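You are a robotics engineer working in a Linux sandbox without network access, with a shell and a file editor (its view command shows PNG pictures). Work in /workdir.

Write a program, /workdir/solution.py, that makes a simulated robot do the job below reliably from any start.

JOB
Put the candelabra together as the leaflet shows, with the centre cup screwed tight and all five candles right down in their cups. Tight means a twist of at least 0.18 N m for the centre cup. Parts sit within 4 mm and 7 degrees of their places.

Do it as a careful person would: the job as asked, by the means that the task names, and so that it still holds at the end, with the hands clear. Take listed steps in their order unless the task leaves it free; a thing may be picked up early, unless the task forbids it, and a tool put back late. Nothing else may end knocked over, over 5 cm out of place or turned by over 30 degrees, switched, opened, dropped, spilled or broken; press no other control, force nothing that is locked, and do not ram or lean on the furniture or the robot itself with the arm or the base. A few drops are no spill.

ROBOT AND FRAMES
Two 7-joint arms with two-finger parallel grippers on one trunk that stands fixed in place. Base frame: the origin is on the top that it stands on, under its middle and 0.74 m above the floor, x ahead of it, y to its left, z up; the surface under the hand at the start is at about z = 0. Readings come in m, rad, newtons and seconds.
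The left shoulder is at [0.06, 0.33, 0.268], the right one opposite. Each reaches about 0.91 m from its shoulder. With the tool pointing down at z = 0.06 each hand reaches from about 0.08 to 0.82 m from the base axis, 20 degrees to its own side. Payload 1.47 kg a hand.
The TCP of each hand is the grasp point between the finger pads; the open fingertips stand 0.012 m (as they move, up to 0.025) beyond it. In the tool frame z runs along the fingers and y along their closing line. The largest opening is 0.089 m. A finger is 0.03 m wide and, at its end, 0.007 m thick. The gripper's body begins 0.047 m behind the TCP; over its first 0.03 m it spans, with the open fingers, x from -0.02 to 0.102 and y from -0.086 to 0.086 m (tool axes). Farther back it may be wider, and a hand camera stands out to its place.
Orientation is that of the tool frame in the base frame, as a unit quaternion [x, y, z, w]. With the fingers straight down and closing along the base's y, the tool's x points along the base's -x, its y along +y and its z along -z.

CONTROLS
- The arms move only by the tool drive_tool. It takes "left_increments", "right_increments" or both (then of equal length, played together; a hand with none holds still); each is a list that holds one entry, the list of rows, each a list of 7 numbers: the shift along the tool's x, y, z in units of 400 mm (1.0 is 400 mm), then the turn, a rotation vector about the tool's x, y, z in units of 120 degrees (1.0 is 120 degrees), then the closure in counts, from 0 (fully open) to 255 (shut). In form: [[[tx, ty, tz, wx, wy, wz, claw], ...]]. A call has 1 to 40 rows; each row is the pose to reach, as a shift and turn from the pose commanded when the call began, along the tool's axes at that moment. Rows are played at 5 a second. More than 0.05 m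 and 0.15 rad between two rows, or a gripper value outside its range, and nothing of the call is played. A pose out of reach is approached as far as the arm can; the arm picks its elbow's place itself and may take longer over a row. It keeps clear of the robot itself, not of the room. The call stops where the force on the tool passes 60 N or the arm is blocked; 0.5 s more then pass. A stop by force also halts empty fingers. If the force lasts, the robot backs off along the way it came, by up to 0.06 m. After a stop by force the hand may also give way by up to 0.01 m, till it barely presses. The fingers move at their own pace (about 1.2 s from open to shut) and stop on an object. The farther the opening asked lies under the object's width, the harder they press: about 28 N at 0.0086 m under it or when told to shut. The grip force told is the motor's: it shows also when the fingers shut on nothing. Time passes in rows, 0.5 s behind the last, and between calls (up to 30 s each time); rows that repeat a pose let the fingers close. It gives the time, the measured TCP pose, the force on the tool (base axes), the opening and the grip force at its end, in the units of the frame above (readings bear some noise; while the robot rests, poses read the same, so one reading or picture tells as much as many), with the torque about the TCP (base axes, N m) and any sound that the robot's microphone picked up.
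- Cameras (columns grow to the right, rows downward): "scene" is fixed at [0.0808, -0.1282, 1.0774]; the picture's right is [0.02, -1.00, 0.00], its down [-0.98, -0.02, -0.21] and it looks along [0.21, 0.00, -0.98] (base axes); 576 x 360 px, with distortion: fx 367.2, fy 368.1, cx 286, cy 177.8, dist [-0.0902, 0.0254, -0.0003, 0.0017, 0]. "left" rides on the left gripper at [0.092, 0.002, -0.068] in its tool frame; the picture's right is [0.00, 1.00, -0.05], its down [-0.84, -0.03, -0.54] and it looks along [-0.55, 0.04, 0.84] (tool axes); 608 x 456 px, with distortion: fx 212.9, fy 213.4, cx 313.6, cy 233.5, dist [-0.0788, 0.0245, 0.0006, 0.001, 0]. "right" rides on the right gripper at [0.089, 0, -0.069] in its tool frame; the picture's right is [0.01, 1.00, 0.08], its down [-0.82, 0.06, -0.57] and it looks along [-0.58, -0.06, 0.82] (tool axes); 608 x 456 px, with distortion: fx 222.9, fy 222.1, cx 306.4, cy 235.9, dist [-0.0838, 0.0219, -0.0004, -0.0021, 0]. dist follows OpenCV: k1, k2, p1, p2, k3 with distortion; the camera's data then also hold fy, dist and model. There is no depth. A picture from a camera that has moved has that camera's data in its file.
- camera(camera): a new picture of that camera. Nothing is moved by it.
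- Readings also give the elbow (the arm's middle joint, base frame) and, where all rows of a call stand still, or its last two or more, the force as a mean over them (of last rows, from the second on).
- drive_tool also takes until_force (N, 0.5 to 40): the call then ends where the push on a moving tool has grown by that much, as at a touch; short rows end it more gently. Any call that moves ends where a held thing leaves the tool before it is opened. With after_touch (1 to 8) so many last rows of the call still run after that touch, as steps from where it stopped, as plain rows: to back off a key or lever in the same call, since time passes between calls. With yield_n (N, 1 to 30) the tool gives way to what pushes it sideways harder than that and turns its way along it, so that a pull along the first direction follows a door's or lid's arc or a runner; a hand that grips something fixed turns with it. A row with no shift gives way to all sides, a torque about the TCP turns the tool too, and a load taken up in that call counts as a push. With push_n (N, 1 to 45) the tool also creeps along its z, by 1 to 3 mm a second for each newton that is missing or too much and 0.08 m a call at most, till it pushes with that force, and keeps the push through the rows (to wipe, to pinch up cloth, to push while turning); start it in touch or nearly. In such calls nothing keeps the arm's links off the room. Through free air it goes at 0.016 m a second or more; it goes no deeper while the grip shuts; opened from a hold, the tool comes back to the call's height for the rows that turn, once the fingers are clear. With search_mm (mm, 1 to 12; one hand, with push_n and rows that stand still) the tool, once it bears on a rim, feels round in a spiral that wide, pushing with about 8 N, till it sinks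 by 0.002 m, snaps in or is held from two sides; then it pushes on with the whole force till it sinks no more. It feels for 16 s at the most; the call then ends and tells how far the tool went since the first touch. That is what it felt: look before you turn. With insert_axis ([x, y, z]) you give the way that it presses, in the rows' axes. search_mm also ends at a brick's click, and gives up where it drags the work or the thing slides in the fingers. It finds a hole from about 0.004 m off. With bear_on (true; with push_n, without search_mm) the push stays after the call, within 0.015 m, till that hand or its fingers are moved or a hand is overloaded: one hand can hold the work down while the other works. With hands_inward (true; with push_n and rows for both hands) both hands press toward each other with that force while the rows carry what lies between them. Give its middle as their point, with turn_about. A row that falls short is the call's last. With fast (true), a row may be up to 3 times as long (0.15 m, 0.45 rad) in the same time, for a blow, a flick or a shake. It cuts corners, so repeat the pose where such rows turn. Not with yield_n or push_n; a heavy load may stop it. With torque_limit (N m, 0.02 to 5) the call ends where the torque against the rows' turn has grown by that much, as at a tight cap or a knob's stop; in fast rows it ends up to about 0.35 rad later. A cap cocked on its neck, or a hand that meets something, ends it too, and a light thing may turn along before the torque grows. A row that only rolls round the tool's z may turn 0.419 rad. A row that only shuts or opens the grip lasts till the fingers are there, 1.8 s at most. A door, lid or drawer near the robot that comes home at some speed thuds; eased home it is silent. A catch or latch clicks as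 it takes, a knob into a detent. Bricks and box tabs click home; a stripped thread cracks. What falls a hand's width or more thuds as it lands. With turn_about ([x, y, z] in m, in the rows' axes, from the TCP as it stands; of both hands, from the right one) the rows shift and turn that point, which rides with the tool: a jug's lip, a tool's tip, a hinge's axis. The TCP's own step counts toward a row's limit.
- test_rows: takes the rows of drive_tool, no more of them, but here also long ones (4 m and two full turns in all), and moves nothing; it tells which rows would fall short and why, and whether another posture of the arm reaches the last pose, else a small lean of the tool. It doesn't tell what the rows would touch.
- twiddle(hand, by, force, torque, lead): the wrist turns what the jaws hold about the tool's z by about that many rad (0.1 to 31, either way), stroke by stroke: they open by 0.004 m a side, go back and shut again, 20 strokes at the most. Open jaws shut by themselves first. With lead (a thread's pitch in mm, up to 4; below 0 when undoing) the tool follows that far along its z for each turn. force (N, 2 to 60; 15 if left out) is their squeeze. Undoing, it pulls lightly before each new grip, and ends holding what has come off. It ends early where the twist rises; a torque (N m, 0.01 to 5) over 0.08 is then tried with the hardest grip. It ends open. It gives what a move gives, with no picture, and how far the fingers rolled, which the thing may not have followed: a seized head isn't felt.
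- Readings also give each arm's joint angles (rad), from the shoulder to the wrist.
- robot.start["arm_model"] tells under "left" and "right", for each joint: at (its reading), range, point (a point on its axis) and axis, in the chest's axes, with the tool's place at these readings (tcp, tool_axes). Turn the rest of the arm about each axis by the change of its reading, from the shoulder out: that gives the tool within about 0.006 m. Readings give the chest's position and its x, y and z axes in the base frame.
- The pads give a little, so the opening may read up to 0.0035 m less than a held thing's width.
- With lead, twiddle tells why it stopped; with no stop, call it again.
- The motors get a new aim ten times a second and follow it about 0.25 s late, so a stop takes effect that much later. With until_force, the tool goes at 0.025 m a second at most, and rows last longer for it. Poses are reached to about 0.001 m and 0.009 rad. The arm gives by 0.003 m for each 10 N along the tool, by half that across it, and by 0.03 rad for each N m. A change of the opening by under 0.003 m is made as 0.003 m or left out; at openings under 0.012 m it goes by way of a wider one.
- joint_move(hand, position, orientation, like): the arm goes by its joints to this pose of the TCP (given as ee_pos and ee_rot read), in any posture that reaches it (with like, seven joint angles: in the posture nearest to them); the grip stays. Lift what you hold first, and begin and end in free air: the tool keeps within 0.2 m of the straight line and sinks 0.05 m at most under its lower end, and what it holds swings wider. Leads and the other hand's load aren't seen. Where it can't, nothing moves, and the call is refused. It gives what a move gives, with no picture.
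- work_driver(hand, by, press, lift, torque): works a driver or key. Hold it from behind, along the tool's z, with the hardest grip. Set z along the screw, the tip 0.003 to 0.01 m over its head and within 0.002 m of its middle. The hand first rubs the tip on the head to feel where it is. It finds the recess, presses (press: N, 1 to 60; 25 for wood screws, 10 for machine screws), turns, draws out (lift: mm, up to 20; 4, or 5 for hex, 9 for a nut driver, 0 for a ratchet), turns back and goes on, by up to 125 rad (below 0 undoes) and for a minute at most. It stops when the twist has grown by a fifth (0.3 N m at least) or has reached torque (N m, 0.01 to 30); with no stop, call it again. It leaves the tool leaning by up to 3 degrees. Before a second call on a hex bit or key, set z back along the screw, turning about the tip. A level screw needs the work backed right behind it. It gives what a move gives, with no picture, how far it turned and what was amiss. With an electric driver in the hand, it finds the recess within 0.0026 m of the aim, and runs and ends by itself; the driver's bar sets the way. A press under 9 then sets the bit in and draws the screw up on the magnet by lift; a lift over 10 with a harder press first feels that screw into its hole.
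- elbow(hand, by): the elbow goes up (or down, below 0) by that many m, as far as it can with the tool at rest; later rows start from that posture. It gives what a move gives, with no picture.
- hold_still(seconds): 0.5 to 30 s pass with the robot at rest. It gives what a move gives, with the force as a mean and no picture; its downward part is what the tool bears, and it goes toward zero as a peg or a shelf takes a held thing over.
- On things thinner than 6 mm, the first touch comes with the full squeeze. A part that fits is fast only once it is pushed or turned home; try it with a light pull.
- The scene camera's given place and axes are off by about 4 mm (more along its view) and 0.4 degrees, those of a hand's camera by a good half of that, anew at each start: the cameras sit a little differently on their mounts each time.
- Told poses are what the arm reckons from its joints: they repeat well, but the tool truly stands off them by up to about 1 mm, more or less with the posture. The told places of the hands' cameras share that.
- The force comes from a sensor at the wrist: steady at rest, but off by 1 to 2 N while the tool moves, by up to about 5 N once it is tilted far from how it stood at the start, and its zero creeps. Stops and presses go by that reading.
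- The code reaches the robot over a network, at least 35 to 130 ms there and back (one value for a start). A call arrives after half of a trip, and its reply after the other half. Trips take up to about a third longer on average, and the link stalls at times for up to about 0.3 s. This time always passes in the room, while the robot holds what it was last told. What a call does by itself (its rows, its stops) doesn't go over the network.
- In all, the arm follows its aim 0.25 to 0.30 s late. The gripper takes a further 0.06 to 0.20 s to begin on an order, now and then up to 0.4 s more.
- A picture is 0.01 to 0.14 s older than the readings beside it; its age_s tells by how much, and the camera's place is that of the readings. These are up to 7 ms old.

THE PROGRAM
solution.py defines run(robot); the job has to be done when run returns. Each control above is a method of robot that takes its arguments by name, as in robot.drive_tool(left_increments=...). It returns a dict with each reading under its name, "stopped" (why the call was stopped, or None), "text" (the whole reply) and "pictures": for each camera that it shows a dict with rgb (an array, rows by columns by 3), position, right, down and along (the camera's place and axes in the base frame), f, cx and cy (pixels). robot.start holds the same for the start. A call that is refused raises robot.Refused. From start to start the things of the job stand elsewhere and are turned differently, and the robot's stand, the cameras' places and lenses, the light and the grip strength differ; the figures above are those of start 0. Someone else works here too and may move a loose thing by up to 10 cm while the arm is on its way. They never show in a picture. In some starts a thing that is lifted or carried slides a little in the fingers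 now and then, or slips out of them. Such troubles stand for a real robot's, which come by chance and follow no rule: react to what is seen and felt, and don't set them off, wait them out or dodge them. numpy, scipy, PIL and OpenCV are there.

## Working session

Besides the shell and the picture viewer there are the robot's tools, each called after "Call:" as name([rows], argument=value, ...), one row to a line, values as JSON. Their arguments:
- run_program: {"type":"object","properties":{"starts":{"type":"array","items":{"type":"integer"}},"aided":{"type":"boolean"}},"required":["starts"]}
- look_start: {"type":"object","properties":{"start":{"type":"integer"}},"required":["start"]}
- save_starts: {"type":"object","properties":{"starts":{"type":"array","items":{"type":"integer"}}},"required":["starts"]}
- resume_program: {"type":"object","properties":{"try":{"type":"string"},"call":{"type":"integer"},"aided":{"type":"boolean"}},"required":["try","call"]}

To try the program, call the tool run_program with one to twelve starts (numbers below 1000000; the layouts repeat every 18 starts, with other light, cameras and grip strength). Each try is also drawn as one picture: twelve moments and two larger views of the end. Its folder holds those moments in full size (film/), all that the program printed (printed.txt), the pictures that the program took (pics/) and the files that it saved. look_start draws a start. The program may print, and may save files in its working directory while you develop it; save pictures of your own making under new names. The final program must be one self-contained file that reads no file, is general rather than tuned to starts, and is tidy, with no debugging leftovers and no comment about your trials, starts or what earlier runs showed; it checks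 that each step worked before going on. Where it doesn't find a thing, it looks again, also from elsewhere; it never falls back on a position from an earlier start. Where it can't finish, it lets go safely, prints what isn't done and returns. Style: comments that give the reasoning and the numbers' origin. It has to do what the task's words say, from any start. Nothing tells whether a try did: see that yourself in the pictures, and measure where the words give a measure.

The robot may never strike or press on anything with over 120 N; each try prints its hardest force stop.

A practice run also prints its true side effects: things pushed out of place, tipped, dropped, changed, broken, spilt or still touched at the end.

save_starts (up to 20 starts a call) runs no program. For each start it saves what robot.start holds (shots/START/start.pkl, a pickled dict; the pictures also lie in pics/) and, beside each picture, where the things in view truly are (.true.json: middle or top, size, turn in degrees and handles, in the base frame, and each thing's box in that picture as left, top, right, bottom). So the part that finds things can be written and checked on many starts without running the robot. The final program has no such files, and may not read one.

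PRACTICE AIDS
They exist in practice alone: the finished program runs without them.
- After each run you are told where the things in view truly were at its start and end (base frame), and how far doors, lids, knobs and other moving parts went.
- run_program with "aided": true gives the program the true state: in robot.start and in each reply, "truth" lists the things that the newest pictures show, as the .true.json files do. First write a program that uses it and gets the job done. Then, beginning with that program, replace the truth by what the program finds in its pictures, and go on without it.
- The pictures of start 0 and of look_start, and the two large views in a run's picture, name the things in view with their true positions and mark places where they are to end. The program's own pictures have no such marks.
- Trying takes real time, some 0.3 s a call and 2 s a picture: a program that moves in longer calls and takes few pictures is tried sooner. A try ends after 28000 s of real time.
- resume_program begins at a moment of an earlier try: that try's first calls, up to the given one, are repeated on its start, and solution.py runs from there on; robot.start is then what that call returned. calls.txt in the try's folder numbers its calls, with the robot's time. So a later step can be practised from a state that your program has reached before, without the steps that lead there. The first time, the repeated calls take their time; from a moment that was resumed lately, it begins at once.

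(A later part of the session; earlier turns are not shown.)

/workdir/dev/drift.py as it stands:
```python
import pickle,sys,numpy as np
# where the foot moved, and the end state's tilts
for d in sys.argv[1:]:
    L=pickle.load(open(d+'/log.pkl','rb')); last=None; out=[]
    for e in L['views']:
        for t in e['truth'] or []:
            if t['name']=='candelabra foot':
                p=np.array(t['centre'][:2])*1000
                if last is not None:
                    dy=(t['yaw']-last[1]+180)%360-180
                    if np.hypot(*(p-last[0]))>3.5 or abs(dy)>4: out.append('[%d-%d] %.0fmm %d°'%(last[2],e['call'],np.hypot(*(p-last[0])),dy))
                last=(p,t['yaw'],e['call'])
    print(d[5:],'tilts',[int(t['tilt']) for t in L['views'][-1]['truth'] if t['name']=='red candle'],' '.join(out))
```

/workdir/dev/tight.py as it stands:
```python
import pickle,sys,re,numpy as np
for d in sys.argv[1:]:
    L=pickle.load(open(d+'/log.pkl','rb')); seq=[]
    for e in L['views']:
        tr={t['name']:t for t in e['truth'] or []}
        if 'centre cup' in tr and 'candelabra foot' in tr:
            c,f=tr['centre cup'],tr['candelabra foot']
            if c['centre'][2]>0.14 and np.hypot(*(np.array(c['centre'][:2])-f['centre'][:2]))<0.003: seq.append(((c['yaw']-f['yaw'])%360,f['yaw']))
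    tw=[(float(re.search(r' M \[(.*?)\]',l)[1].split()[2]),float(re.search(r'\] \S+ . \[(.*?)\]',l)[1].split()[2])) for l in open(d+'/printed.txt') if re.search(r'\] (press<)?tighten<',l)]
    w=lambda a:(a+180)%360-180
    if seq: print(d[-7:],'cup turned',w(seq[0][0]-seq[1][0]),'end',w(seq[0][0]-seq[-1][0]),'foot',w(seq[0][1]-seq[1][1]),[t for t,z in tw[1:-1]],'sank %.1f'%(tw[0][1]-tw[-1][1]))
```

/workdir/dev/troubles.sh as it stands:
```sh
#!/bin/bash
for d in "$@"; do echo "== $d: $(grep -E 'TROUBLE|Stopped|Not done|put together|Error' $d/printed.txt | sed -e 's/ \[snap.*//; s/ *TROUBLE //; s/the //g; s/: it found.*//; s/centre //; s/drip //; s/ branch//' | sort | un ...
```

Call:
run_program(starts=[100,101,103,105,109,110,112,113,116,117,104,111], aided=true)

```text
start 100: the program ran to its end; ended at 1610 s after 709 calls; force stops 0; side effects: none; picture: runs/028_start100/film.png
truly, at the start (base frame, m): long branch middle [0.55, 0.266, 0.017], turned -124.0 degrees; spacer bead middle [0.195, 0.0, 0.007], turned -54.0 degrees; short branch middle [0.512, -0.011, 0.017], turned 129.0 degrees; drip pan middle [0.235, 0.275, 0.002], turned 73.0 degrees; drip pan middle [0.405, 0.382, 0.002], turned -155.0 degrees; drip pan middle [0.485, 0.548, 0.002], turned 114.0 degrees; drip pan middle [0.59, 0.483, 0.002], turned 71.0 degrees; red candle middle [0.129, 0.177, 0.05], turned 85.0 degrees; red candle middle [0.082, 0.139, 0.05], turned -134.0 degrees; red candle middle [0.035, 0.102, 0.05], turned 128.0 degrees; red candle middle [0.143, 0.111, 0.05], turned -5.0 degrees; red candle middle [0.096, 0.073, 0.05], turned 87.0 degrees; centre cup middle [0.347, 0.038, 0.019], turned -131.0 degrees; candelabra foot middle [0.368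, 0.195, 0.077], turned -113.0 degrees; leaflet middle [0.732, 0.184, 0.129], turned -136.0 degrees
truly, at the end (base frame, m): long branch middle [0.367, 0.193, 0.112], turned -23.0 degrees; spacer bead middle [0.367, 0.192, 0.118], turned -11.0 degrees; short branch middle [0.366, 0.193, 0.15], turned -113.0 degrees; drip pan middle [0.474, 0.148, 0.115], turned 106.0 degrees; drip pan middle [0.261, 0.237, 0.115], turned 126.0 degrees; drip pan middle [0.333, 0.114, 0.153], turned 44.0 degrees; drip pan middle [0.4, 0.271, 0.153], turned 3.0 degrees; red candle middle [0.261, 0.237, 0.163], turned 125.0 degrees; red candle middle [0.4, 0.271, 0.201], turned -98.0 degrees; red candle middle [0.367, 0.193, 0.221], turned 135.0 degrees; red candle middle [0.473, 0.148, 0.163], turned -143.0 degrees; red candle middle [0.333, 0.115, 0.201], turned -159.0 degrees; centre cup middle [0.367, 0.193, 0.168], turned -33.0 degrees; silver polish tin middle [0.285, -0.441, 0.047], turned 172.0 degrees; wax taper tin middle [0.364, -0.346, 0.062], turned -132.0 degrees
                                                                                                                                                                                                                                                                                                                                                                                                                                                                                                                                                                                                                                                                                                                                                                                                                                                                                                                                                                                                                                                                                                                                                                                                                                                                                                                                                                     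                                                                                                                                                                                                                                                                                                                                                                                                                                                                                                                                                                                                                                                                                                                                                                                                                                                                                                                                                                                                                                                                                                                                                                                                  
cpu 300 calls 703 views 157

start 101: the program ran to its end; ended at 960 s after 405 calls; force stops 0; side effects: none; picture: runs/028_start101/film.png
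truly, at the start (base frame, m): long branch middle [0.538, 0.135, 0.019], turned -123.0 degrees; spacer bead middle [0.284, 0.275, 0.009], turned -78.0 degrees; short branch middle [0.41, -0.132, 0.019], turned -178.0 degrees; drip pan middle [0.353, 0.307, 0.003], turned -149.0 degrees; drip pan middle [0.508, 0.323, 0.003], turned -35.0 degrees; drip pan middle [0.435, 0.149, 0.003], turned 130.0 degrees; drip pan middle [0.467, 0.252, 0.003], turned 84.0 degrees; red candle middle [0.13, -0.061, 0.052], turned 77.0 degrees; red candle middle [0.093, -0.108, 0.052], turned 124.0 degrees; red candle middle [0.056, -0.155, 0.052], turned 155.0 degrees; red candle middle [0.159, -0.122, 0.052], turned -55.0 degrees; red candle middle [0.122, -0.169, 0.052], turned -61.0 degrees; centre cup middle [0.225, 0.026, 0.021], turned -106.0 degrees; leaflet middle [0.7, 0.026, 0.131], turned -134.0 degrees; candelabra foot middle [0.335, 0.094, 0.079], turned -102.0 degrees
truly, at the end (base frame, m): long branch middle [0.338, 0.094, 0.114], turned -17.0 degrees; spacer bead middle [0.337, 0.093, 0.12], turned -95.0 degrees; short branch middle [0.338, 0.093, 0.152], turned 73.0 degrees; drip pan middle [0.363, 0.175, 0.154], turned -144.0 degrees; drip pan middle [0.313, 0.013, 0.154], turned -51.0 degrees; drip pan middle [0.228, 0.127, 0.116], turned -89.0 degrees; drip pan middle [0.448, 0.06, 0.116], turned 157.0 degrees; red candle middle [0.228, 0.126, 0.165], turned -6.0 degrees; red candle middle [0.362, 0.174, 0.203], turned 18.0 degrees; red candle middle [0.338, 0.091, 0.223], turned -128.0 degrees; red candle middle [0.448, 0.059, 0.165], turned 20.0 degrees; red candle middle [0.311, 0.011, 0.203], turned 105.0 degrees; centre cup middle [0.338, 0.093,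 0.17], turned 179.0 degrees; wax taper tin middle [0.214, -0.418, 0.064], turned -84.0 degrees; silver polish tin middle [0.19, -0.544, 0.049], turned -173.0 degrees; candle holder block middle [0.117, -0.127, 0.01], turned -128.0 degrees
                                                                                                                                                                                                                                                                                                                                                                                                                                                                                                                                                                                                                                                                                                                                                                                                                                                                                                                                                                                                                                                                                                                                                                                                                                                                                                                                                                                                                                                                                                                                                                                                                                                                                                                                                                                                                                                                                                                                                                                                                                                                                                                                                                                                                                                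                                                                                                                                                                                                                                                                                                                        
cpu 179 calls 405 views 93

start 103: the program ran to its end; ended at 1034 s after 430 calls; force stops 0; side effects: none; picture: runs/028_start103/film.png
truly, at the start (base frame, m): long branch middle [0.607, 0.245, 0.017], turned -148.0 degrees; spacer bead middle [0.493, 0.035, 0.007], turned 17.0 degrees; short branch middle [0.407, -0.109, 0.017], turned -122.0 degrees; drip pan middle [0.506, 0.449, 0.002], turned -82.0 degrees; drip pan middle [0.63, 0.336, 0.002], turned 123.0 degrees; drip pan middle [0.426, 0.324, 0.002], turned 111.0 degrees; drip pan middle [0.593, 0.514, 0.002], turned 43.0 degrees; red candle middle [0.224, 0.048, 0.05], turned 80.0 degrees; red candle middle [0.176, 0.012, 0.05], turned -169.0 degrees; red candle middle [0.128, -0.024, 0.05], turned 167.0 degrees; red candle middle [0.236, -0.018, 0.05], turned 37.0 degrees; red candle middle [0.187, -0.054, 0.05], turned 103.0 degrees; centre cup middle [0.282, 0.11, 0.013], turned -148.0 degrees; candelabra foot middle [0.403, 0.166, 0.077], turned -166.0 degrees; candle holder block middle [0.194, -0.012, 0.008], turned -143.0 degrees
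truly, at the end (base frame, m): long branch middle [0.404, 0.166, 0.112], turned 14.0 degrees; spacer bead middle [0.403, 0.167, 0.118], turned 75.0 degrees; short branch middle [0.404, 0.167, 0.15], turned -76.0 degrees; drip pan middle [0.384, 0.249, 0.153], turned -137.0 degrees; drip pan middle [0.516, 0.194, 0.115], turned -67.0 degrees; drip pan middle [0.293, 0.138, 0.115], turned 101.0 degrees; drip pan middle [0.425, 0.085, 0.153], turned 57.0 degrees; red candle middle [0.292, 0.138, 0.163], turned 4.0 degrees; red candle middle [0.383, 0.249, 0.201], turned -20.0 degrees; red candle middle [0.405, 0.167, 0.221], turned -135.0 degrees; red candle middle [0.515, 0.195, 0.163], turned 51.0 degrees; red candle middle [0.425, 0.085, 0.201], turned 4.0 degrees; centre cup middle [0.404, 0.167, 0.168], turned 102.0 degrees; wax taper tin middle [0.31, -0.363, 0.062], turned -151.0 degrees; silver polish tin middle [0.194, -0.429, 0.047], turned 172.0 degrees
                                                                                                                                                                                                                                                                                                                                                                                                                                                                                                                                                                                                                                                                                                                                                                                                                                                                                                                                                                                                                                                                                                                                                                                                                                                                                                                                                                                                                                                                            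                                                                                                                                                                                                                                                                                                                                                                                                                                                                                                                                                                                                                                                                                                                                                                                                                                                                                                                                                                                                                                                                                           
cpu 190 calls 430 views 101

start 105: the program ran to its end; ended at 1171 s after 491 calls; force stops 0; side effects: none; picture: runs/028_start105/film.png
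truly, at the start (base frame, m): long branch middle [0.585, 0.228, 0.012], turned -129.0 degrees; spacer bead middle [0.271, 0.312, 0.002], turned -80.0 degrees; short branch middle [0.331, -0.186, 0.012], turned 111.0 degrees; drip pan middle [0.412, 0.258, -0.003], turned -40.0 degrees; drip pan middle [0.559, 0.407, -0.003], turned -20.0 degrees; drip pan middle [0.39, -0.044, -0.003], turned 8.0 degrees; drip pan middle [0.384, 0.396, -0.003], turned 111.0 degrees; red candle middle [0.195, 0.007, 0.045], turned -156.0 degrees; red candle middle [0.152, -0.035, 0.045], turned -108.0 degrees; red candle middle [0.108, -0.077, 0.045], turned 28.0 degrees; red candle middle [0.215, -0.057, 0.045], turned -50.0 degrees; red candle middle [0.172, -0.099, 0.045], turned -96.0 degrees; centre cup middle [0.246, 0.115, 0.014], turned -109.0 degrees; candelabra foot middle [0.375, 0.105, 0.072], turned -120.0 degrees; candle holder block middle [0.172, -0.056, 0.003], turned -136.0 degrees; leaflet middle [0.728, 0.128, 0.124], turned -135.0 degrees
truly, at the end (base frame, m): long branch middle [0.376, 0.104, 0.107], turned 148.0 degrees; spacer bead middle [0.376, 0.104, 0.113], turned -90.0 degrees; short branch middle [0.376, 0.104, 0.145], turned -123.0 degrees; drip pan middle [0.278, 0.165, 0.109], turned 131.0 degrees; drip pan middle [0.33, 0.034, 0.147], turned -75.0 degrees; drip pan middle [0.474, 0.043, 0.11], turned -44.0 degrees; drip pan middle [0.423, 0.176, 0.147], turned 123.0 degrees; red candle middle [0.474, 0.044, 0.158], turned 38.0 degrees; red candle middle [0.422, 0.176, 0.196], turned 177.0 degrees; red candle middle [0.377, 0.105, 0.216], turned 40.0 degrees; red candle middle [0.279, 0.165, 0.158], turned -81.0 degrees; red candle middle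 [0.33, 0.034, 0.196], turned 94.0 degrees; centre cup middle [0.376, 0.104, 0.163], turned 143.0 degrees; wax taper tin middle [0.341, -0.406, 0.057], turned -175.0 degrees; silver polish tin middle [0.319, -0.526, 0.042], turned -75.0 degrees
                                                                                                                                                                                                                                                                                                                                                                                                                                                                                                                                                                                                                                                                                                                                                                                                                                                                                                                                                                                                                                                                                                                                                                                                                                                                                                                                                                                                                                                                                                                                                                                                                                                                                                                                                                                                                                                                                                                                                                                                                                                                                                                                                                                                                                           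                                                                                                                                                                                                                                                                                                                            
cpu 220 calls 491 views 121

start 109: the program ran to its end; ended at 1322 s after 569 calls; force stops 0; side effects: none; picture: runs/028_start109/film.png
truly, at the start (base frame, m): long branch middle [0.406, 0.362, 0.012], turned 90.0 degrees; spacer bead middle [0.327, 0.246, 0.002], turned -15.0 degrees; short branch middle [0.521, -0.105, 0.012], turned 83.0 degrees; drip pan middle [0.141, 0.132, -0.004], turned 13.0 degrees; drip pan middle [0.255, 0.38, -0.004], turned -89.0 degrees; drip pan middle [0.143, 0.053, -0.004], turned -86.0 degrees; drip pan middle [0.473, 0.095, -0.004], turned -18.0 degrees; red candle middle [0.233, -0.109, 0.045], turned 75.0 degrees; red candle middle [0.248, -0.167, 0.045], turned 12.0 degrees; red candle middle [0.263, -0.225, 0.045], turned -95.0 degrees; red candle middle [0.299, -0.123, 0.045], turned -119.0 degrees; red candle middle [0.314, -0.181, 0.045], turned 124.0 degrees; centre cup middle [0.232, -0.018, 0.007], turned -87.0 degrees; candelabra foot middle [0.321, 0.108, 0.071], turned -84.0 degrees; candle holder block middle [0.277, -0.16, 0.003], turned -75.0 degrees; leaflet middle [0.561, 0.416, 0.123], turned -83.0 degrees
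truly, at the end (base frame, m): long branch middle [0.32, 0.11, 0.106], turned 93.0 degrees; spacer bead middle [0.32, 0.11, 0.112], turned 100.0 degrees; short branch middle [0.32, 0.11, 0.144], turned 3.0 degrees; drip pan middle [0.326, -0.005, 0.109], turned -30.0 degrees; drip pan middle [0.235, 0.106, 0.147], turned -39.0 degrees; drip pan middle [0.405, 0.115, 0.147], turned 52.0 degrees; drip pan middle [0.314, 0.225, 0.109], turned 121.0 degrees; red candle middle [0.326, -0.005, 0.158], turned -59.0 degrees; red candle middle [0.405, 0.115, 0.196], turned 20.0 degrees; red candle middle [0.321, 0.111, 0.216], turned -44.0 degrees; red candle middle [0.314, 0.225, 0.158], turned -93.0 degrees; red candle middle [0.236, 0.105, 0.195], turned -13.0 degrees; centre cup middle [0.32, 0.11, 0.162], turned -53.0 degrees; leaflet middle [0.561, 0.416, 0.123], turned -83.0 degrees; candle holder block middle [0.277, -0.16, 0.003], turned -75.0 degrees; wax taper tin middle [0.704, -0.235, 0.057], turned -114.0 degrees
                                                                                                                                                                                                                                                                                                                                                                                                                                                                                                                                                                                                                                                                                                                                                                                                                                                                                                                                                                                                                                                                                                                                                                                                                                                                                                                                                                                                                  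                                                                                                                                                                                                                                                                                                                                                                                                                                                                                                                                                                                                                                                                                                                                                                                                                                                                                                                                                                                                                                                                                                                                                     
cpu 249 calls 569 views 133

start 110: the program ran to its end; ended at 1236 s after 529 calls; force stops 0; side effects: none; picture: runs/028_start110/film.png
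truly, at the start (base frame, m): long branch middle [0.692, 0.24, 0.017], turned 36.0 degrees; spacer bead middle [0.339, 0.421, 0.007], turned 84.0 degrees; short branch middle [0.438, -0.061, 0.017], turned -117.0 degrees; drip pan middle [0.365, 0.301, 0.001], turned -35.0 degrees; drip pan middle [0.678, 0.423, 0.001], turned -50.0 degrees; drip pan middle [0.478, 0.375, 0.001], turned -128.0 degrees; drip pan middle [0.517, 0.525, 0.001], turned -81.0 degrees; red candle middle [0.189, 0.086, 0.05], turned -179.0 degrees; red candle middle [0.145, 0.046, 0.05], turned 1.0 degrees; red candle middle [0.101, 0.005, 0.05], turned -79.0 degrees; red candle middle [0.208, 0.022, 0.05], turned -17.0 degrees; red candle middle [0.164, -0.019, 0.05], turned 22.0 degrees; centre cup middle [0.305, 0.127, 0.013], turned 112.0 degrees; candelabra foot middle [0.411, 0.167, 0.077], turned -166.0 degrees; candle holder block middle [0.165, 0.024, 0.008], turned -138.0 degrees
truly, at the end (base frame, m): long branch middle [0.416, 0.165, 0.112], turned 12.0 degrees; spacer bead middle [0.416, 0.166, 0.118], turned 95.0 degrees; short branch middle [0.415, 0.166, 0.15], turned 102.0 degrees; drip pan middle [0.529, 0.189, 0.114], turned -24.0 degrees; drip pan middle [0.398, 0.248, 0.152], turned -106.0 degrees; drip pan middle [0.303, 0.141, 0.114], turned -71.0 degrees; drip pan middle [0.433, 0.082, 0.152], turned -92.0 degrees; red candle middle [0.528, 0.189, 0.163], turned 34.0 degrees; red candle middle [0.398, 0.249, 0.201], turned 171.0 degrees; red candle middle [0.415, 0.165, 0.221], turned 160.0 degrees; red candle middle [0.303, 0.142, 0.163], turned 87.0 degrees; red candle middle [0.433, 0.083, 0.201], turned -169.0 degrees; centre cup middle [0.415, 0.166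, 0.168], turned 173.0 degrees; wax taper tin middle [0.299, -0.346, 0.062], turned -94.0 degrees; silver polish tin middle [0.255, -0.444, 0.047], turned -95.0 degrees
                                                                                                                                                                                                                                                                                                                                                                                                                                                                                                                                                                                                                                                                                                                                                                                                                                                                                                                                                                                                                                                                                                                                                                                                                                                                                                                                                                                                                                                                                                                                                                                                                                                                                                                                                                                                                                                                                                                                                                                                                                                                                                                                                                                                                                                                                                                       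                                                                                                                                                                                                                                                
cpu 216 calls 528 views 118

start 112: the program ran to its end; ended at 935 s after 404 calls; force stops 0; side effects: none; picture: runs/028_start112/film.png
truly, at the start (base frame, m): long branch middle [0.546, 0.1, 0.02], turned 59.0 degrees; spacer bead middle [0.562, -0.118, 0.01], turned 119.0 degrees; short branch middle [0.322, -0.117, 0.02], turned -133.0 degrees; drip pan middle [0.519, 0.22, 0.005], turned 72.0 degrees; drip pan middle [0.279, 0.221, 0.005], turned -86.0 degrees; drip pan middle [0.667, 0.272, 0.005], turned -52.0 degrees; drip pan middle [0.548, 0.396, 0.005], turned -3.0 degrees; red candle middle [0.227, 0.103, 0.053], turned 32.0 degrees; red candle middle [0.181, 0.065, 0.053], turned -21.0 degrees; red candle middle [0.135, 0.027, 0.053], turned 121.0 degrees; red candle middle [0.242, 0.038, 0.053], turned -19.0 degrees; red candle middle [0.196, 0.0, 0.053], turned 37.0 degrees; centre cup middle [0.29, 0.125, 0.022], turned -122.0 degrees; candelabra foot middle [0.437, 0.132, 0.08], turned -97.0 degrees; candle holder block middle [0.2, 0.042, 0.011], turned -141.0 degrees; leaflet middle [0.809, 0.094, 0.132], turned -142.0 degrees
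truly, at the end (base frame, m): long branch middle [0.431, 0.13, 0.115], turned 81.0 degrees; spacer bead middle [0.431, 0.129, 0.121], turned 23.0 degrees; short branch middle [0.431, 0.13, 0.153], turned -9.0 degrees; drip pan middle [0.414, 0.016, 0.118], turned -54.0 degrees; drip pan middle [0.448, 0.243, 0.118], turned -48.0 degrees; drip pan middle [0.515, 0.117, 0.156], turned 142.0 degrees; drip pan middle [0.346, 0.142, 0.156], turned 85.0 degrees; red candle middle [0.414, 0.017, 0.167], turned 88.0 degrees; red candle middle [0.513, 0.117, 0.205], turned 106.0 degrees; red candle middle [0.431, 0.129, 0.224], turned -20.0 degrees; red candle middle [0.449, 0.244, 0.166], turned -143.0 degrees; red candle middle [0.347, 0.142, 0.204], turned 92.0 degrees; centre cup middle [0.431, 0.13, 0.171], turned -123.0 degrees; wax taper tin middle [0.326, -0.322, 0.065], turned -156.0 degrees; silver polish tin middle [0.184, -0.47, 0.05], turned -101.0 degrees
                                                                                                                                                                                                                                                                                                                                                                                                                                                                                                                                                                                                                                                                                                                                                                                                                                                                                                                                                                                                                                                                                                                                                                                                                                                                                                                                                                                                                                                                            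                                                                                                                                                                                                                                                                                                                                                                                                                                                                                                                                                                                                                                                                                                                                                                                                                                                                                                                                                                                                                                                                                            
cpu 175 calls 404 views 91

start 113: the program ran to its end; ended at 1010 s after 435 calls; force stops 0; side effects: none; picture: runs/028_start113/film.png
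truly, at the start (base frame, m): long branch middle [0.599, 0.157, 0.015], turned 44.0 degrees; spacer bead middle [0.385, 0.225, 0.005], turned 91.0 degrees; short branch middle [0.403, -0.141, 0.015], turned 67.0 degrees; drip pan middle [0.204, 0.233, -0.001], turned -156.0 degrees; drip pan middle [0.433, 0.049, -0.001], turned 130.0 degrees; drip pan middle [0.474, 0.256, -0.001], turned -135.0 degrees; drip pan middle [0.455, 0.165, -0.001], turned 88.0 degrees; red candle middle [0.198, -0.054, 0.048], turned -37.0 degrees; red candle middle [0.161, -0.101, 0.048], turned -159.0 degrees; red candle middle [0.123, -0.148, 0.048], turned -179.0 degrees; red candle middle [0.226, -0.115, 0.048], turned 140.0 degrees; red candle middle [0.189, -0.162, 0.048], turned 6.0 degrees; centre cup middle [0.319, -0.063, 0.017], turned -112.0 degrees; candelabra foot middle [0.325, 0.072, 0.074], turned -91.0 degrees; candle holder block middle [0.184, -0.12, 0.006], turned -128.0 degrees; leaflet middle [0.725, 0.056, 0.126], turned -135.0 degrees
truly, at the end (base frame, m): long branch middle [0.325, 0.072, 0.11], turned 176.0 degrees; spacer bead middle [0.325, 0.073, 0.116], turned 111.0 degrees; short branch middle [0.325, 0.072, 0.148], turned -92.0 degrees; drip pan middle [0.329, 0.157, 0.15], turned 130.0 degrees; drip pan middle [0.21, 0.08, 0.112], turned 171.0 degrees; drip pan middle [0.322, -0.013, 0.15], turned -160.0 degrees; drip pan middle [0.44, 0.065, 0.112], turned 40.0 degrees; red candle middle [0.211, 0.079, 0.161], turned -2.0 degrees; red candle middle [0.329, 0.156, 0.199], turned -159.0 degrees; red candle middle [0.326, 0.072, 0.219], turned 133.0 degrees; red candle middle [0.44, 0.065, 0.161], turned -131.0 degrees; red candle middle [0.321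, -0.013, 0.199], turned -44.0 degrees; centre cup middle [0.325, 0.072, 0.166], turned -180.0 degrees; wax taper tin middle [0.261, -0.414, 0.06], turned -110.0 degrees; silver polish tin middle [0.241, -0.525, 0.045], turned -162.0 degrees
                                                                                                                                                                                                                                                                                                                                                                                                                                                                                                                                                                                                                                                                                                                                                                                                                                                                                                                                                                                                                                                                                                                                                                                                                                                                                                                                                                                                                                                                                                                                                                                                                                                                                                                                                                                                                                                                                                                                                                                                                                                                                                                                                                                                                                              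                                                                                                                                                                                                                                                                                                                          
cpu 190 calls 435 views 96

start 116: the program ran to its end; ended at 1081 s after 469 calls; force stops 0; side effects: none; picture: runs/028_start116/film.png
truly, at the start (base frame, m): long branch middle [0.477, 0.19, 0.016], turned -95.0 degrees; short branch middle [0.571, -0.275, 0.016], turned 130.0 degrees; drip pan middle [0.188, -0.052, 0.001], turned 19.0 degrees; drip pan middle [0.358, -0.038, 0.001], turned -116.0 degrees; drip pan middle [0.607, -0.137, 0.001], turned -104.0 degrees; drip pan middle [0.358, 0.117, 0.001], turned -112.0 degrees; red candle middle [0.253, -0.29, 0.049], turned 27.0 degrees; red candle middle [0.226, -0.344, 0.049], turned 67.0 degrees; red candle middle [0.199, -0.398, 0.049], turned -75.0 degrees; red candle middle [0.293, -0.344, 0.049], turned -72.0 degrees; red candle middle [0.266, -0.398, 0.049], turned -26.0 degrees; centre cup middle [0.433, -0.279, 0.012], turned 59.0 degrees; leaflet middle [0.666, 0.158, 0.128], turned -84.0 degrees; candelabra foot middle [0.387, -0.156, 0.076], turned -135.0 degrees; candle holder block middle [0.253, -0.357, 0.007], turned -117.0 degrees
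truly, at the end (base frame, m): long branch middle [0.386, -0.152, 0.111], turned -140.0 degrees; spacer bead middle [0.387, -0.152, 0.117], turned 124.0 degrees; short branch middle [0.386, -0.152, 0.149], turned 130.0 degrees; drip pan middle [0.441, -0.218, 0.152], turned 174.0 degrees; drip pan middle [0.475, -0.078, 0.114], turned -166.0 degrees; drip pan middle [0.298, -0.226, 0.114], turned 116.0 degrees; drip pan middle [0.332, -0.087, 0.152], turned 38.0 degrees; red candle middle [0.475, -0.078, 0.163], turned 114.0 degrees; red candle middle [0.44, -0.217, 0.2], turned -162.0 degrees; red candle middle [0.388, -0.152, 0.221], turned -77.0 degrees; red candle middle [0.298, -0.226, 0.163], turned -31.0 degrees; red candle middle [0.332, -0.087, 0.2], turned 82.0 degrees; centre cup middle [0.386, -0.152, 0.167], turned 161.0 degrees; candle holder block middle [0.253, -0.357, 0.007], turned -117.0 degrees; leaflet middle [0.666, 0.158, 0.128], turned -84.0 degrees
                                                                                                                                                                                                                                                                                                                                                                                                                                                                                                                                                                                                                                                                                                                                                                                                                                                                                                                                                                                                                                                                                                                                                                                                                                                                                                                                                                                                                                                                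                                                                                                                                                                                                                                                                                                                                                                                                                                                                                                                                                                                                                                                                                                                                                                                                                                                                                                                                                                                                                                                                                                       
cpu 195 calls 469 views 101

start 117: the program ran to its end; ended at 1101 s after 489 calls; force stops 0; side effects: none; picture: runs/028_start117/film.png
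truly, at the start (base frame, m): long branch middle [0.466, -0.055, 0.015], turned 2.0 degrees; spacer bead middle [0.265, 0.199, 0.005], turned -25.0 degrees; short branch middle [0.562, 0.256, 0.015], turned 56.0 degrees; drip pan middle [0.175, 0.156, -0.001], turned -162.0 degrees; drip pan middle [0.28, 0.368, -0.001], turned -171.0 degrees; drip pan middle [0.424, 0.382, -0.001], turned -42.0 degrees; drip pan middle [0.377, 0.227, -0.001], turned -124.0 degrees; red candle middle [0.176, -0.046, 0.048], turned -104.0 degrees; red candle middle [0.152, -0.101, 0.048], turned -107.0 degrees; red candle middle [0.128, -0.155, 0.048], turned -37.0 degrees; red candle middle [0.219, -0.097, 0.048], turned -10.0 degrees; red candle middle [0.195, -0.152, 0.048], turned -37.0 degrees; centre cup middle [0.258, 0.046, 0.011], turned 146.0 degrees; candelabra foot middle [0.353, 0.121, 0.075], turned -119.0 degrees; wax taper tin middle [0.372, -0.334, 0.06], turned -170.0 degrees; candle holder block middle [0.18, -0.113, 0.006], turned -114.0 degrees
truly, at the end (base frame, m): long branch middle [0.362, 0.121, 0.11], turned -130.0 degrees; spacer bead middle [0.363, 0.122, 0.116], turned -110.0 degrees; short branch middle [0.362, 0.122, 0.148], turned -40.0 degrees; drip pan middle [0.288, 0.033, 0.112], turned -135.0 degrees; drip pan middle [0.427, 0.067, 0.15], turned 58.0 degrees; drip pan middle [0.298, 0.176, 0.15], turned -83.0 degrees; drip pan middle [0.436, 0.21, 0.112], turned 173.0 degrees; red candle middle [0.436, 0.21, 0.161], turned 16.0 degrees; red candle middle [0.427, 0.067, 0.199], turned -36.0 degrees; red candle middle [0.362, 0.121, 0.219], turned -89.0 degrees; red candle middle [0.289, 0.033, 0.161], turned -27.0 degrees; red candle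 middle [0.298, 0.176, 0.199], turned -121.0 degrees; centre cup middle [0.362, 0.121, 0.166], turned 160.0 degrees; wax taper tin middle [0.372, -0.334, 0.06], turned -170.0 degrees; silver polish tin middle [0.237, -0.528, 0.045], turned -71.0 degrees
                                                                                                                                                                                                                                                                                                                                                                                                                                                                                                                                                                                                                                                                                                                                                                                                                                                                                                                                                                                                                                                                                                                                                                                                                                                                                                                                                                                                                                                                                                                                                                                                                                                                                                                                                                                                                                                                                                                                                                                                                                                                                                                                                                                                                                  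                                                                                                                                                                                                                                                                                                                                     
cpu 210 calls 488 views 116

start 104: the program ran to its end; ended at 1203 s after 512 calls; force stops 0; side effects: none; picture: runs/028_start104/film.png
truly, at the start (base frame, m): long branch middle [0.474, -0.023, 0.011], turned 75.0 degrees; spacer bead middle [0.215, -0.269, 0.001], turned -17.0 degrees; short branch middle [0.454, -0.392, 0.011], turned -175.0 degrees; drip pan middle [0.397, -0.064, -0.004], turned 129.0 degrees; drip pan middle [0.232, 0.029, -0.004], turned -65.0 degrees; drip pan middle [0.495, -0.249, -0.004], turned 151.0 degrees; drip pan middle [0.379, 0.143, -0.004], turned 90.0 degrees; red candle middle [0.217, -0.396, 0.044], turned -9.0 degrees; red candle middle [0.213, -0.456, 0.044], turned 168.0 degrees; red candle middle [0.208, -0.515, 0.044], turned -52.0 degrees; red candle middle [0.275, -0.43, 0.044], turned -19.0 degrees; red candle middle [0.27, -0.49, 0.044], turned -92.0 degrees; centre cup middle [0.191, -0.162, 0.007], turned 73.0 degrees; leaflet middle [0.699, -0.035, 0.123], turned -95.0 degrees; candelabra foot middle [0.369, -0.259, 0.071], turned -67.0 degrees; candle holder block middle [0.243, -0.458, 0.002], turned -95.0 degrees
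truly, at the end (base frame, m): long branch middle [0.376, -0.253, 0.106], turned -171.0 degrees; spacer bead middle [0.376, -0.253, 0.112], turned -29.0 degrees; short branch middle [0.376, -0.253, 0.144], turned 99.0 degrees; drip pan middle [0.262, -0.272, 0.109], turned -155.0 degrees; drip pan middle [0.39, -0.337, 0.146], turned -123.0 degrees; drip pan middle [0.49, -0.235, 0.108], turned 48.0 degrees; drip pan middle [0.362, -0.169, 0.146], turned 77.0 degrees; red candle middle [0.262, -0.271, 0.157], turned 158.0 degrees; red candle middle [0.39, -0.337, 0.195], turned -116.0 degrees; red candle middle [0.376, -0.253, 0.215], turned 38.0 degrees; red candle middle [0.489, -0.235, 0.157], turned -76.0 degrees; red candle middle [0.362, -0.169, 0.195], turned -15.0 degrees; centre cup middle [0.376, -0.253, 0.162], turned -139.0 degrees; candle holder block middle [0.242, -0.458, 0.002], turned -94.0 degrees
                                                                                                                                                                                                                                                                                                                                                                                                                                                                                                                                                                                                                                                                                                                                                                                                                                                                                                                                                                                                                                                                                                                                                                                                                                                                                                                                                                                                                                                                                                                           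                                                                                                                                                                                                                                                                                                                                                                                                                                                                                                                                                                                                                                                                                                                                                                                                                                                                                                                                                                                                                                            
cpu 233 calls 512 views 105

start 111: the program ran to its end; ended at 1563 s after 691 calls; force stops 0; side effects: none; picture: runs/028_start111/film.png
truly, at the start (base frame, m): long branch middle [0.458, -0.06, 0.02], turned -103.0 degrees; spacer bead middle [0.384, -0.415, 0.01], turned -106.0 degrees; short branch middle [0.513, -0.501, 0.02], turned -3.0 degrees; drip pan middle [0.176, -0.284, 0.004], turned 102.0 degrees; drip pan middle [0.161, -0.067, 0.004], turned -29.0 degrees; drip pan middle [0.227, -0.104, 0.004], turned -137.0 degrees; drip pan middle [0.368, 0.081, 0.004], turned -125.0 degrees; red candle middle [0.23, -0.471, 0.053], turned 113.0 degrees; red candle middle [0.212, -0.528, 0.053], turned 134.0 degrees; red candle middle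 [0.193, -0.585, 0.053], turned 4.0 degrees; red candle middle [0.278, -0.518, 0.053], turned 59.0 degrees; red candle middle [0.26, -0.575, 0.053], turned 133.0 degrees; centre cup middle [0.268, -0.398, 0.022], turned -101.0 degrees; leaflet middle [0.608, -0.018, 0.131], turned -96.0 degrees; candle holder block middle [0.24, -0.537, 0.011], turned -108.0 degrees; candelabra foot middle [0.334, -0.261, 0.08], turned -151.0 degrees
truly, at the end (base frame, m): long branch middle [0.34, -0.266, 0.115], turned -8.0 degrees; spacer bead middle [0.34, -0.266, 0.121], turned 22.0 degrees; short branch middle [0.34, -0.266, 0.153], turned -99.0 degrees; drip pan middle [0.454, -0.283, 0.117], turned -114.0 degrees; drip pan middle [0.327, -0.35, 0.155], turned 28.0 degrees; drip pan middle [0.226, -0.25, 0.117], turned 81.0 degrees; drip pan middle [0.353, -0.183, 0.155], turned 91.0 degrees; red candle middle [0.453, -0.283, 0.166], turned 37.0 degrees; red candle middle [0.325, -0.35, 0.204], turned -125.0 degrees; red candle middle [0.34, -0.266, 0.224], turned 76.0 degrees; red candle middle [0.226, -0.25, 0.166], turned -116.0 degrees; red candle middle [0.353, -0.182, 0.204], turned -171.0 degrees; centre cup middle [0.34, -0.266, 0.171], turned 30.0 degrees; candle holder block middle [0.24, -0.537, 0.011], turned -108.0 degrees
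                                                                                                                                                                                                                                                                                                                                                                                                                                                                                                                                                                                                                                                                                                                                                                                                                                                                                                                                                                                                                                                                                                                                                                                                                                                                                                                                                                                                                                                                                                                                                                                                                                                                                                                                                                                                                                                                                                                                                                                                                                                                                                                                                                                                                                                                                                                                                                                                                                                                                                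                                                                       
cpu 304 calls 690 views 155
```

```bash
cd /workdir && ls runs | tail -15 && dev/troubles.sh runs/028_start* 2>&1 | head -80
```

```text
027_start39
027_start6
027_start7
028_start100
028_start101
028_start103
028_start104
028_start105
028_start109
028_start110
028_start111
028_start112
028_start113
028_start116
028_start117
== runs/028_start100: 1 The candelabra is put together.;1 pan slipped out of left hand;6 right arm refused a move;2 right hand was held up;1 short slipped out of right hand; | drip carry,short drag,drip carry,candle carry,candle carry,candle carry,
== runs/028_start101: 1 The candelabra is put together.;1 no free way for right hand; | candle carry,candle carry,
== runs/028_start103: 1 The candelabra is put together.; | centre carry,centre carry,
== runs/028_start104: 1 The candelabra is put together.;2 no free way for left hand; | bead carry,centre carry,drip carry,candle carry,candle carry,candle carry,candle carry,candle carry,
== runs/028_start105: 1 The candelabra is put together.;1 long is not where it was;1 neither hand gets at long; | long drag,centre carry,
== runs/028_start109: 1 The candelabra is put together.;1 long slipped out of left hand;1 long slipped out of right hand; | bead carry,centre carry,centre carry,drip carry,long carry,long carry,
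== runs/028_start110: 1 The candelabra is put together.;2 no free way for right hand;1 no way to place of pan;1 right arm refused a move; | centre carry,bead carry,short carry,candle carry,
== runs/028_start111: 1 The candelabra is put together.;1 bead slipped out of right hand;1 cup does not get tight;1 left arm refused a move;1 no free way for left hand;1 pan is not between fingers as it should be;1 right hand was held up; | drip carry,bead carry,bead carry,short carry,centre carry,candle carry,candle carry,candle carry,
== runs/028_start112: 1 The candelabra is put together.; | 
== runs/028_start113: 1 The candelabra is put together.; | drip carry,centre carry,drip carry,
== runs/028_start116: 1 The candelabra is put together.; | centre carry,bead carry,candle carry,candle carry,
== runs/028_start117: 1 The candelabra is put together.;1 right arm refused a move; | centre carry,centre carry,drip carry,
```

```bash
cd /workdir && python3 dev/drift.py runs/028_start* 2>&1 | tail -40; python3 dev/tight.py runs/028_start* 2>&1 | tail -40; wc -l src/*.py
```

```text
028_start100 tilts [0, 1, 1, 0, 0] 
028_start101 tilts [1, 1, 3, 2, 3] 
028_start103 tilts [0, 1, 1, 0, 1] 
028_start104 tilts [0, 0, 0, 0, 0] [199-216] 1mm -10°
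028_start105 tilts [0, 0, 1, 1, 1] 
028_start109 tilts [1, 0, 1, 0, 0] 
028_start110 tilts [0, 0, 1, 0, 0] 
028_start111 tilts [0, 1, 0, 1, 0] [283-300] 0mm -15° [306-323] 1mm -22°
028_start112 tilts [1, 3, 1, 0, 0] [334-343] 7mm 3°
028_start113 tilts [1, 1, 1, 0, 1] 
028_start116 tilts [1, 0, 2, 0, 1] 
028_start117 tilts [0, 0, 0, 0, 0] [254-271] 1mm -10° [392-400] 5mm -2° [469-478] 4mm 0°
tart100 cup turned 13.0 end 12.0 foot 0.0 [0.07, 0.15, 0.17, 0.21, 0.24, 0.18, 0.19, 0.15] sank 3.4
tart101 cup turned 15.0 end 16.0 foot 2.0 [0.02, 0.11, 0.15, 0.16, 0.18, 0.17, 0.22, 0.22] sank 2.6
tart103 cup turned 12.0 end 12.0 foot 1.0 [0.14, 0.17, 0.0, 0.18, 0.23, 0.27, 0.31] sank 1.9
tart104 cup turned 14.0 end 14.0 foot 10.0 [0.12, 0.11, 0.1, 0.22, 0.25, 0.22, 0.23, 0.2] sank 0.3
tart105 cup turned 14.0 end 14.0 foot 0.0 [0.15, 0.17, 0.22, 0.26, 0.33] sank 0.0
tart109 cup turned 15.0 end 15.0 foot 2.0 [0.12, 0.16, 0.16, 0.18, 0.24, 0.3] sank 0.1
tart110 cup turned 16.0 end 13.0 foot 2.0 [0.09, 0.15, 0.17, 0.21, 0.19, 0.29, 0.25] sank 0.1
tart111 cup turned 8.0 end 10.0 foot 15.0 [0.14, 0.17, 0.15, 0.1, 0.16, 0.17, 0.15, 0.14, -0.01, 0.0, 0.17, 0.19, 0.2, 0.19, 0.15, 0.16, 0.15, 0.19] sank 0.8
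tart112 cup turned 13.0 end 13.0 foot 4.0 [0.17, 0.2, 0.23, 0.23, 0.29, 0.3] sank 0.7
tart113 cup turned 18.0 end 18.0 foot 1.0 [0.11, 0.12, 0.15, 0.18, 0.2, 0.26, 0.31] sank 0.4
tart116 cup turned 13.0 end 13.0 foot 1.0 [0.13, 0.12, 0.15, 0.14, 0.17, 0.22, 0.17, 0.27] sank 2.5
tart117 cup turned 13.0 end 14.0 foot 10.0 [0.14, 0.17, 0.2, 0.25, 0.23, 0.24, 0.24, 0.18] sank 0.0
  222 src/p1_shapes.py
  236 src/p2_edges.py
  383 src/p3_room.py
  169 src/p4_find.py
  240 src/p5_look.py
  343 src/p6_handle.py
  296 src/p7_job.py
 1889 total
```

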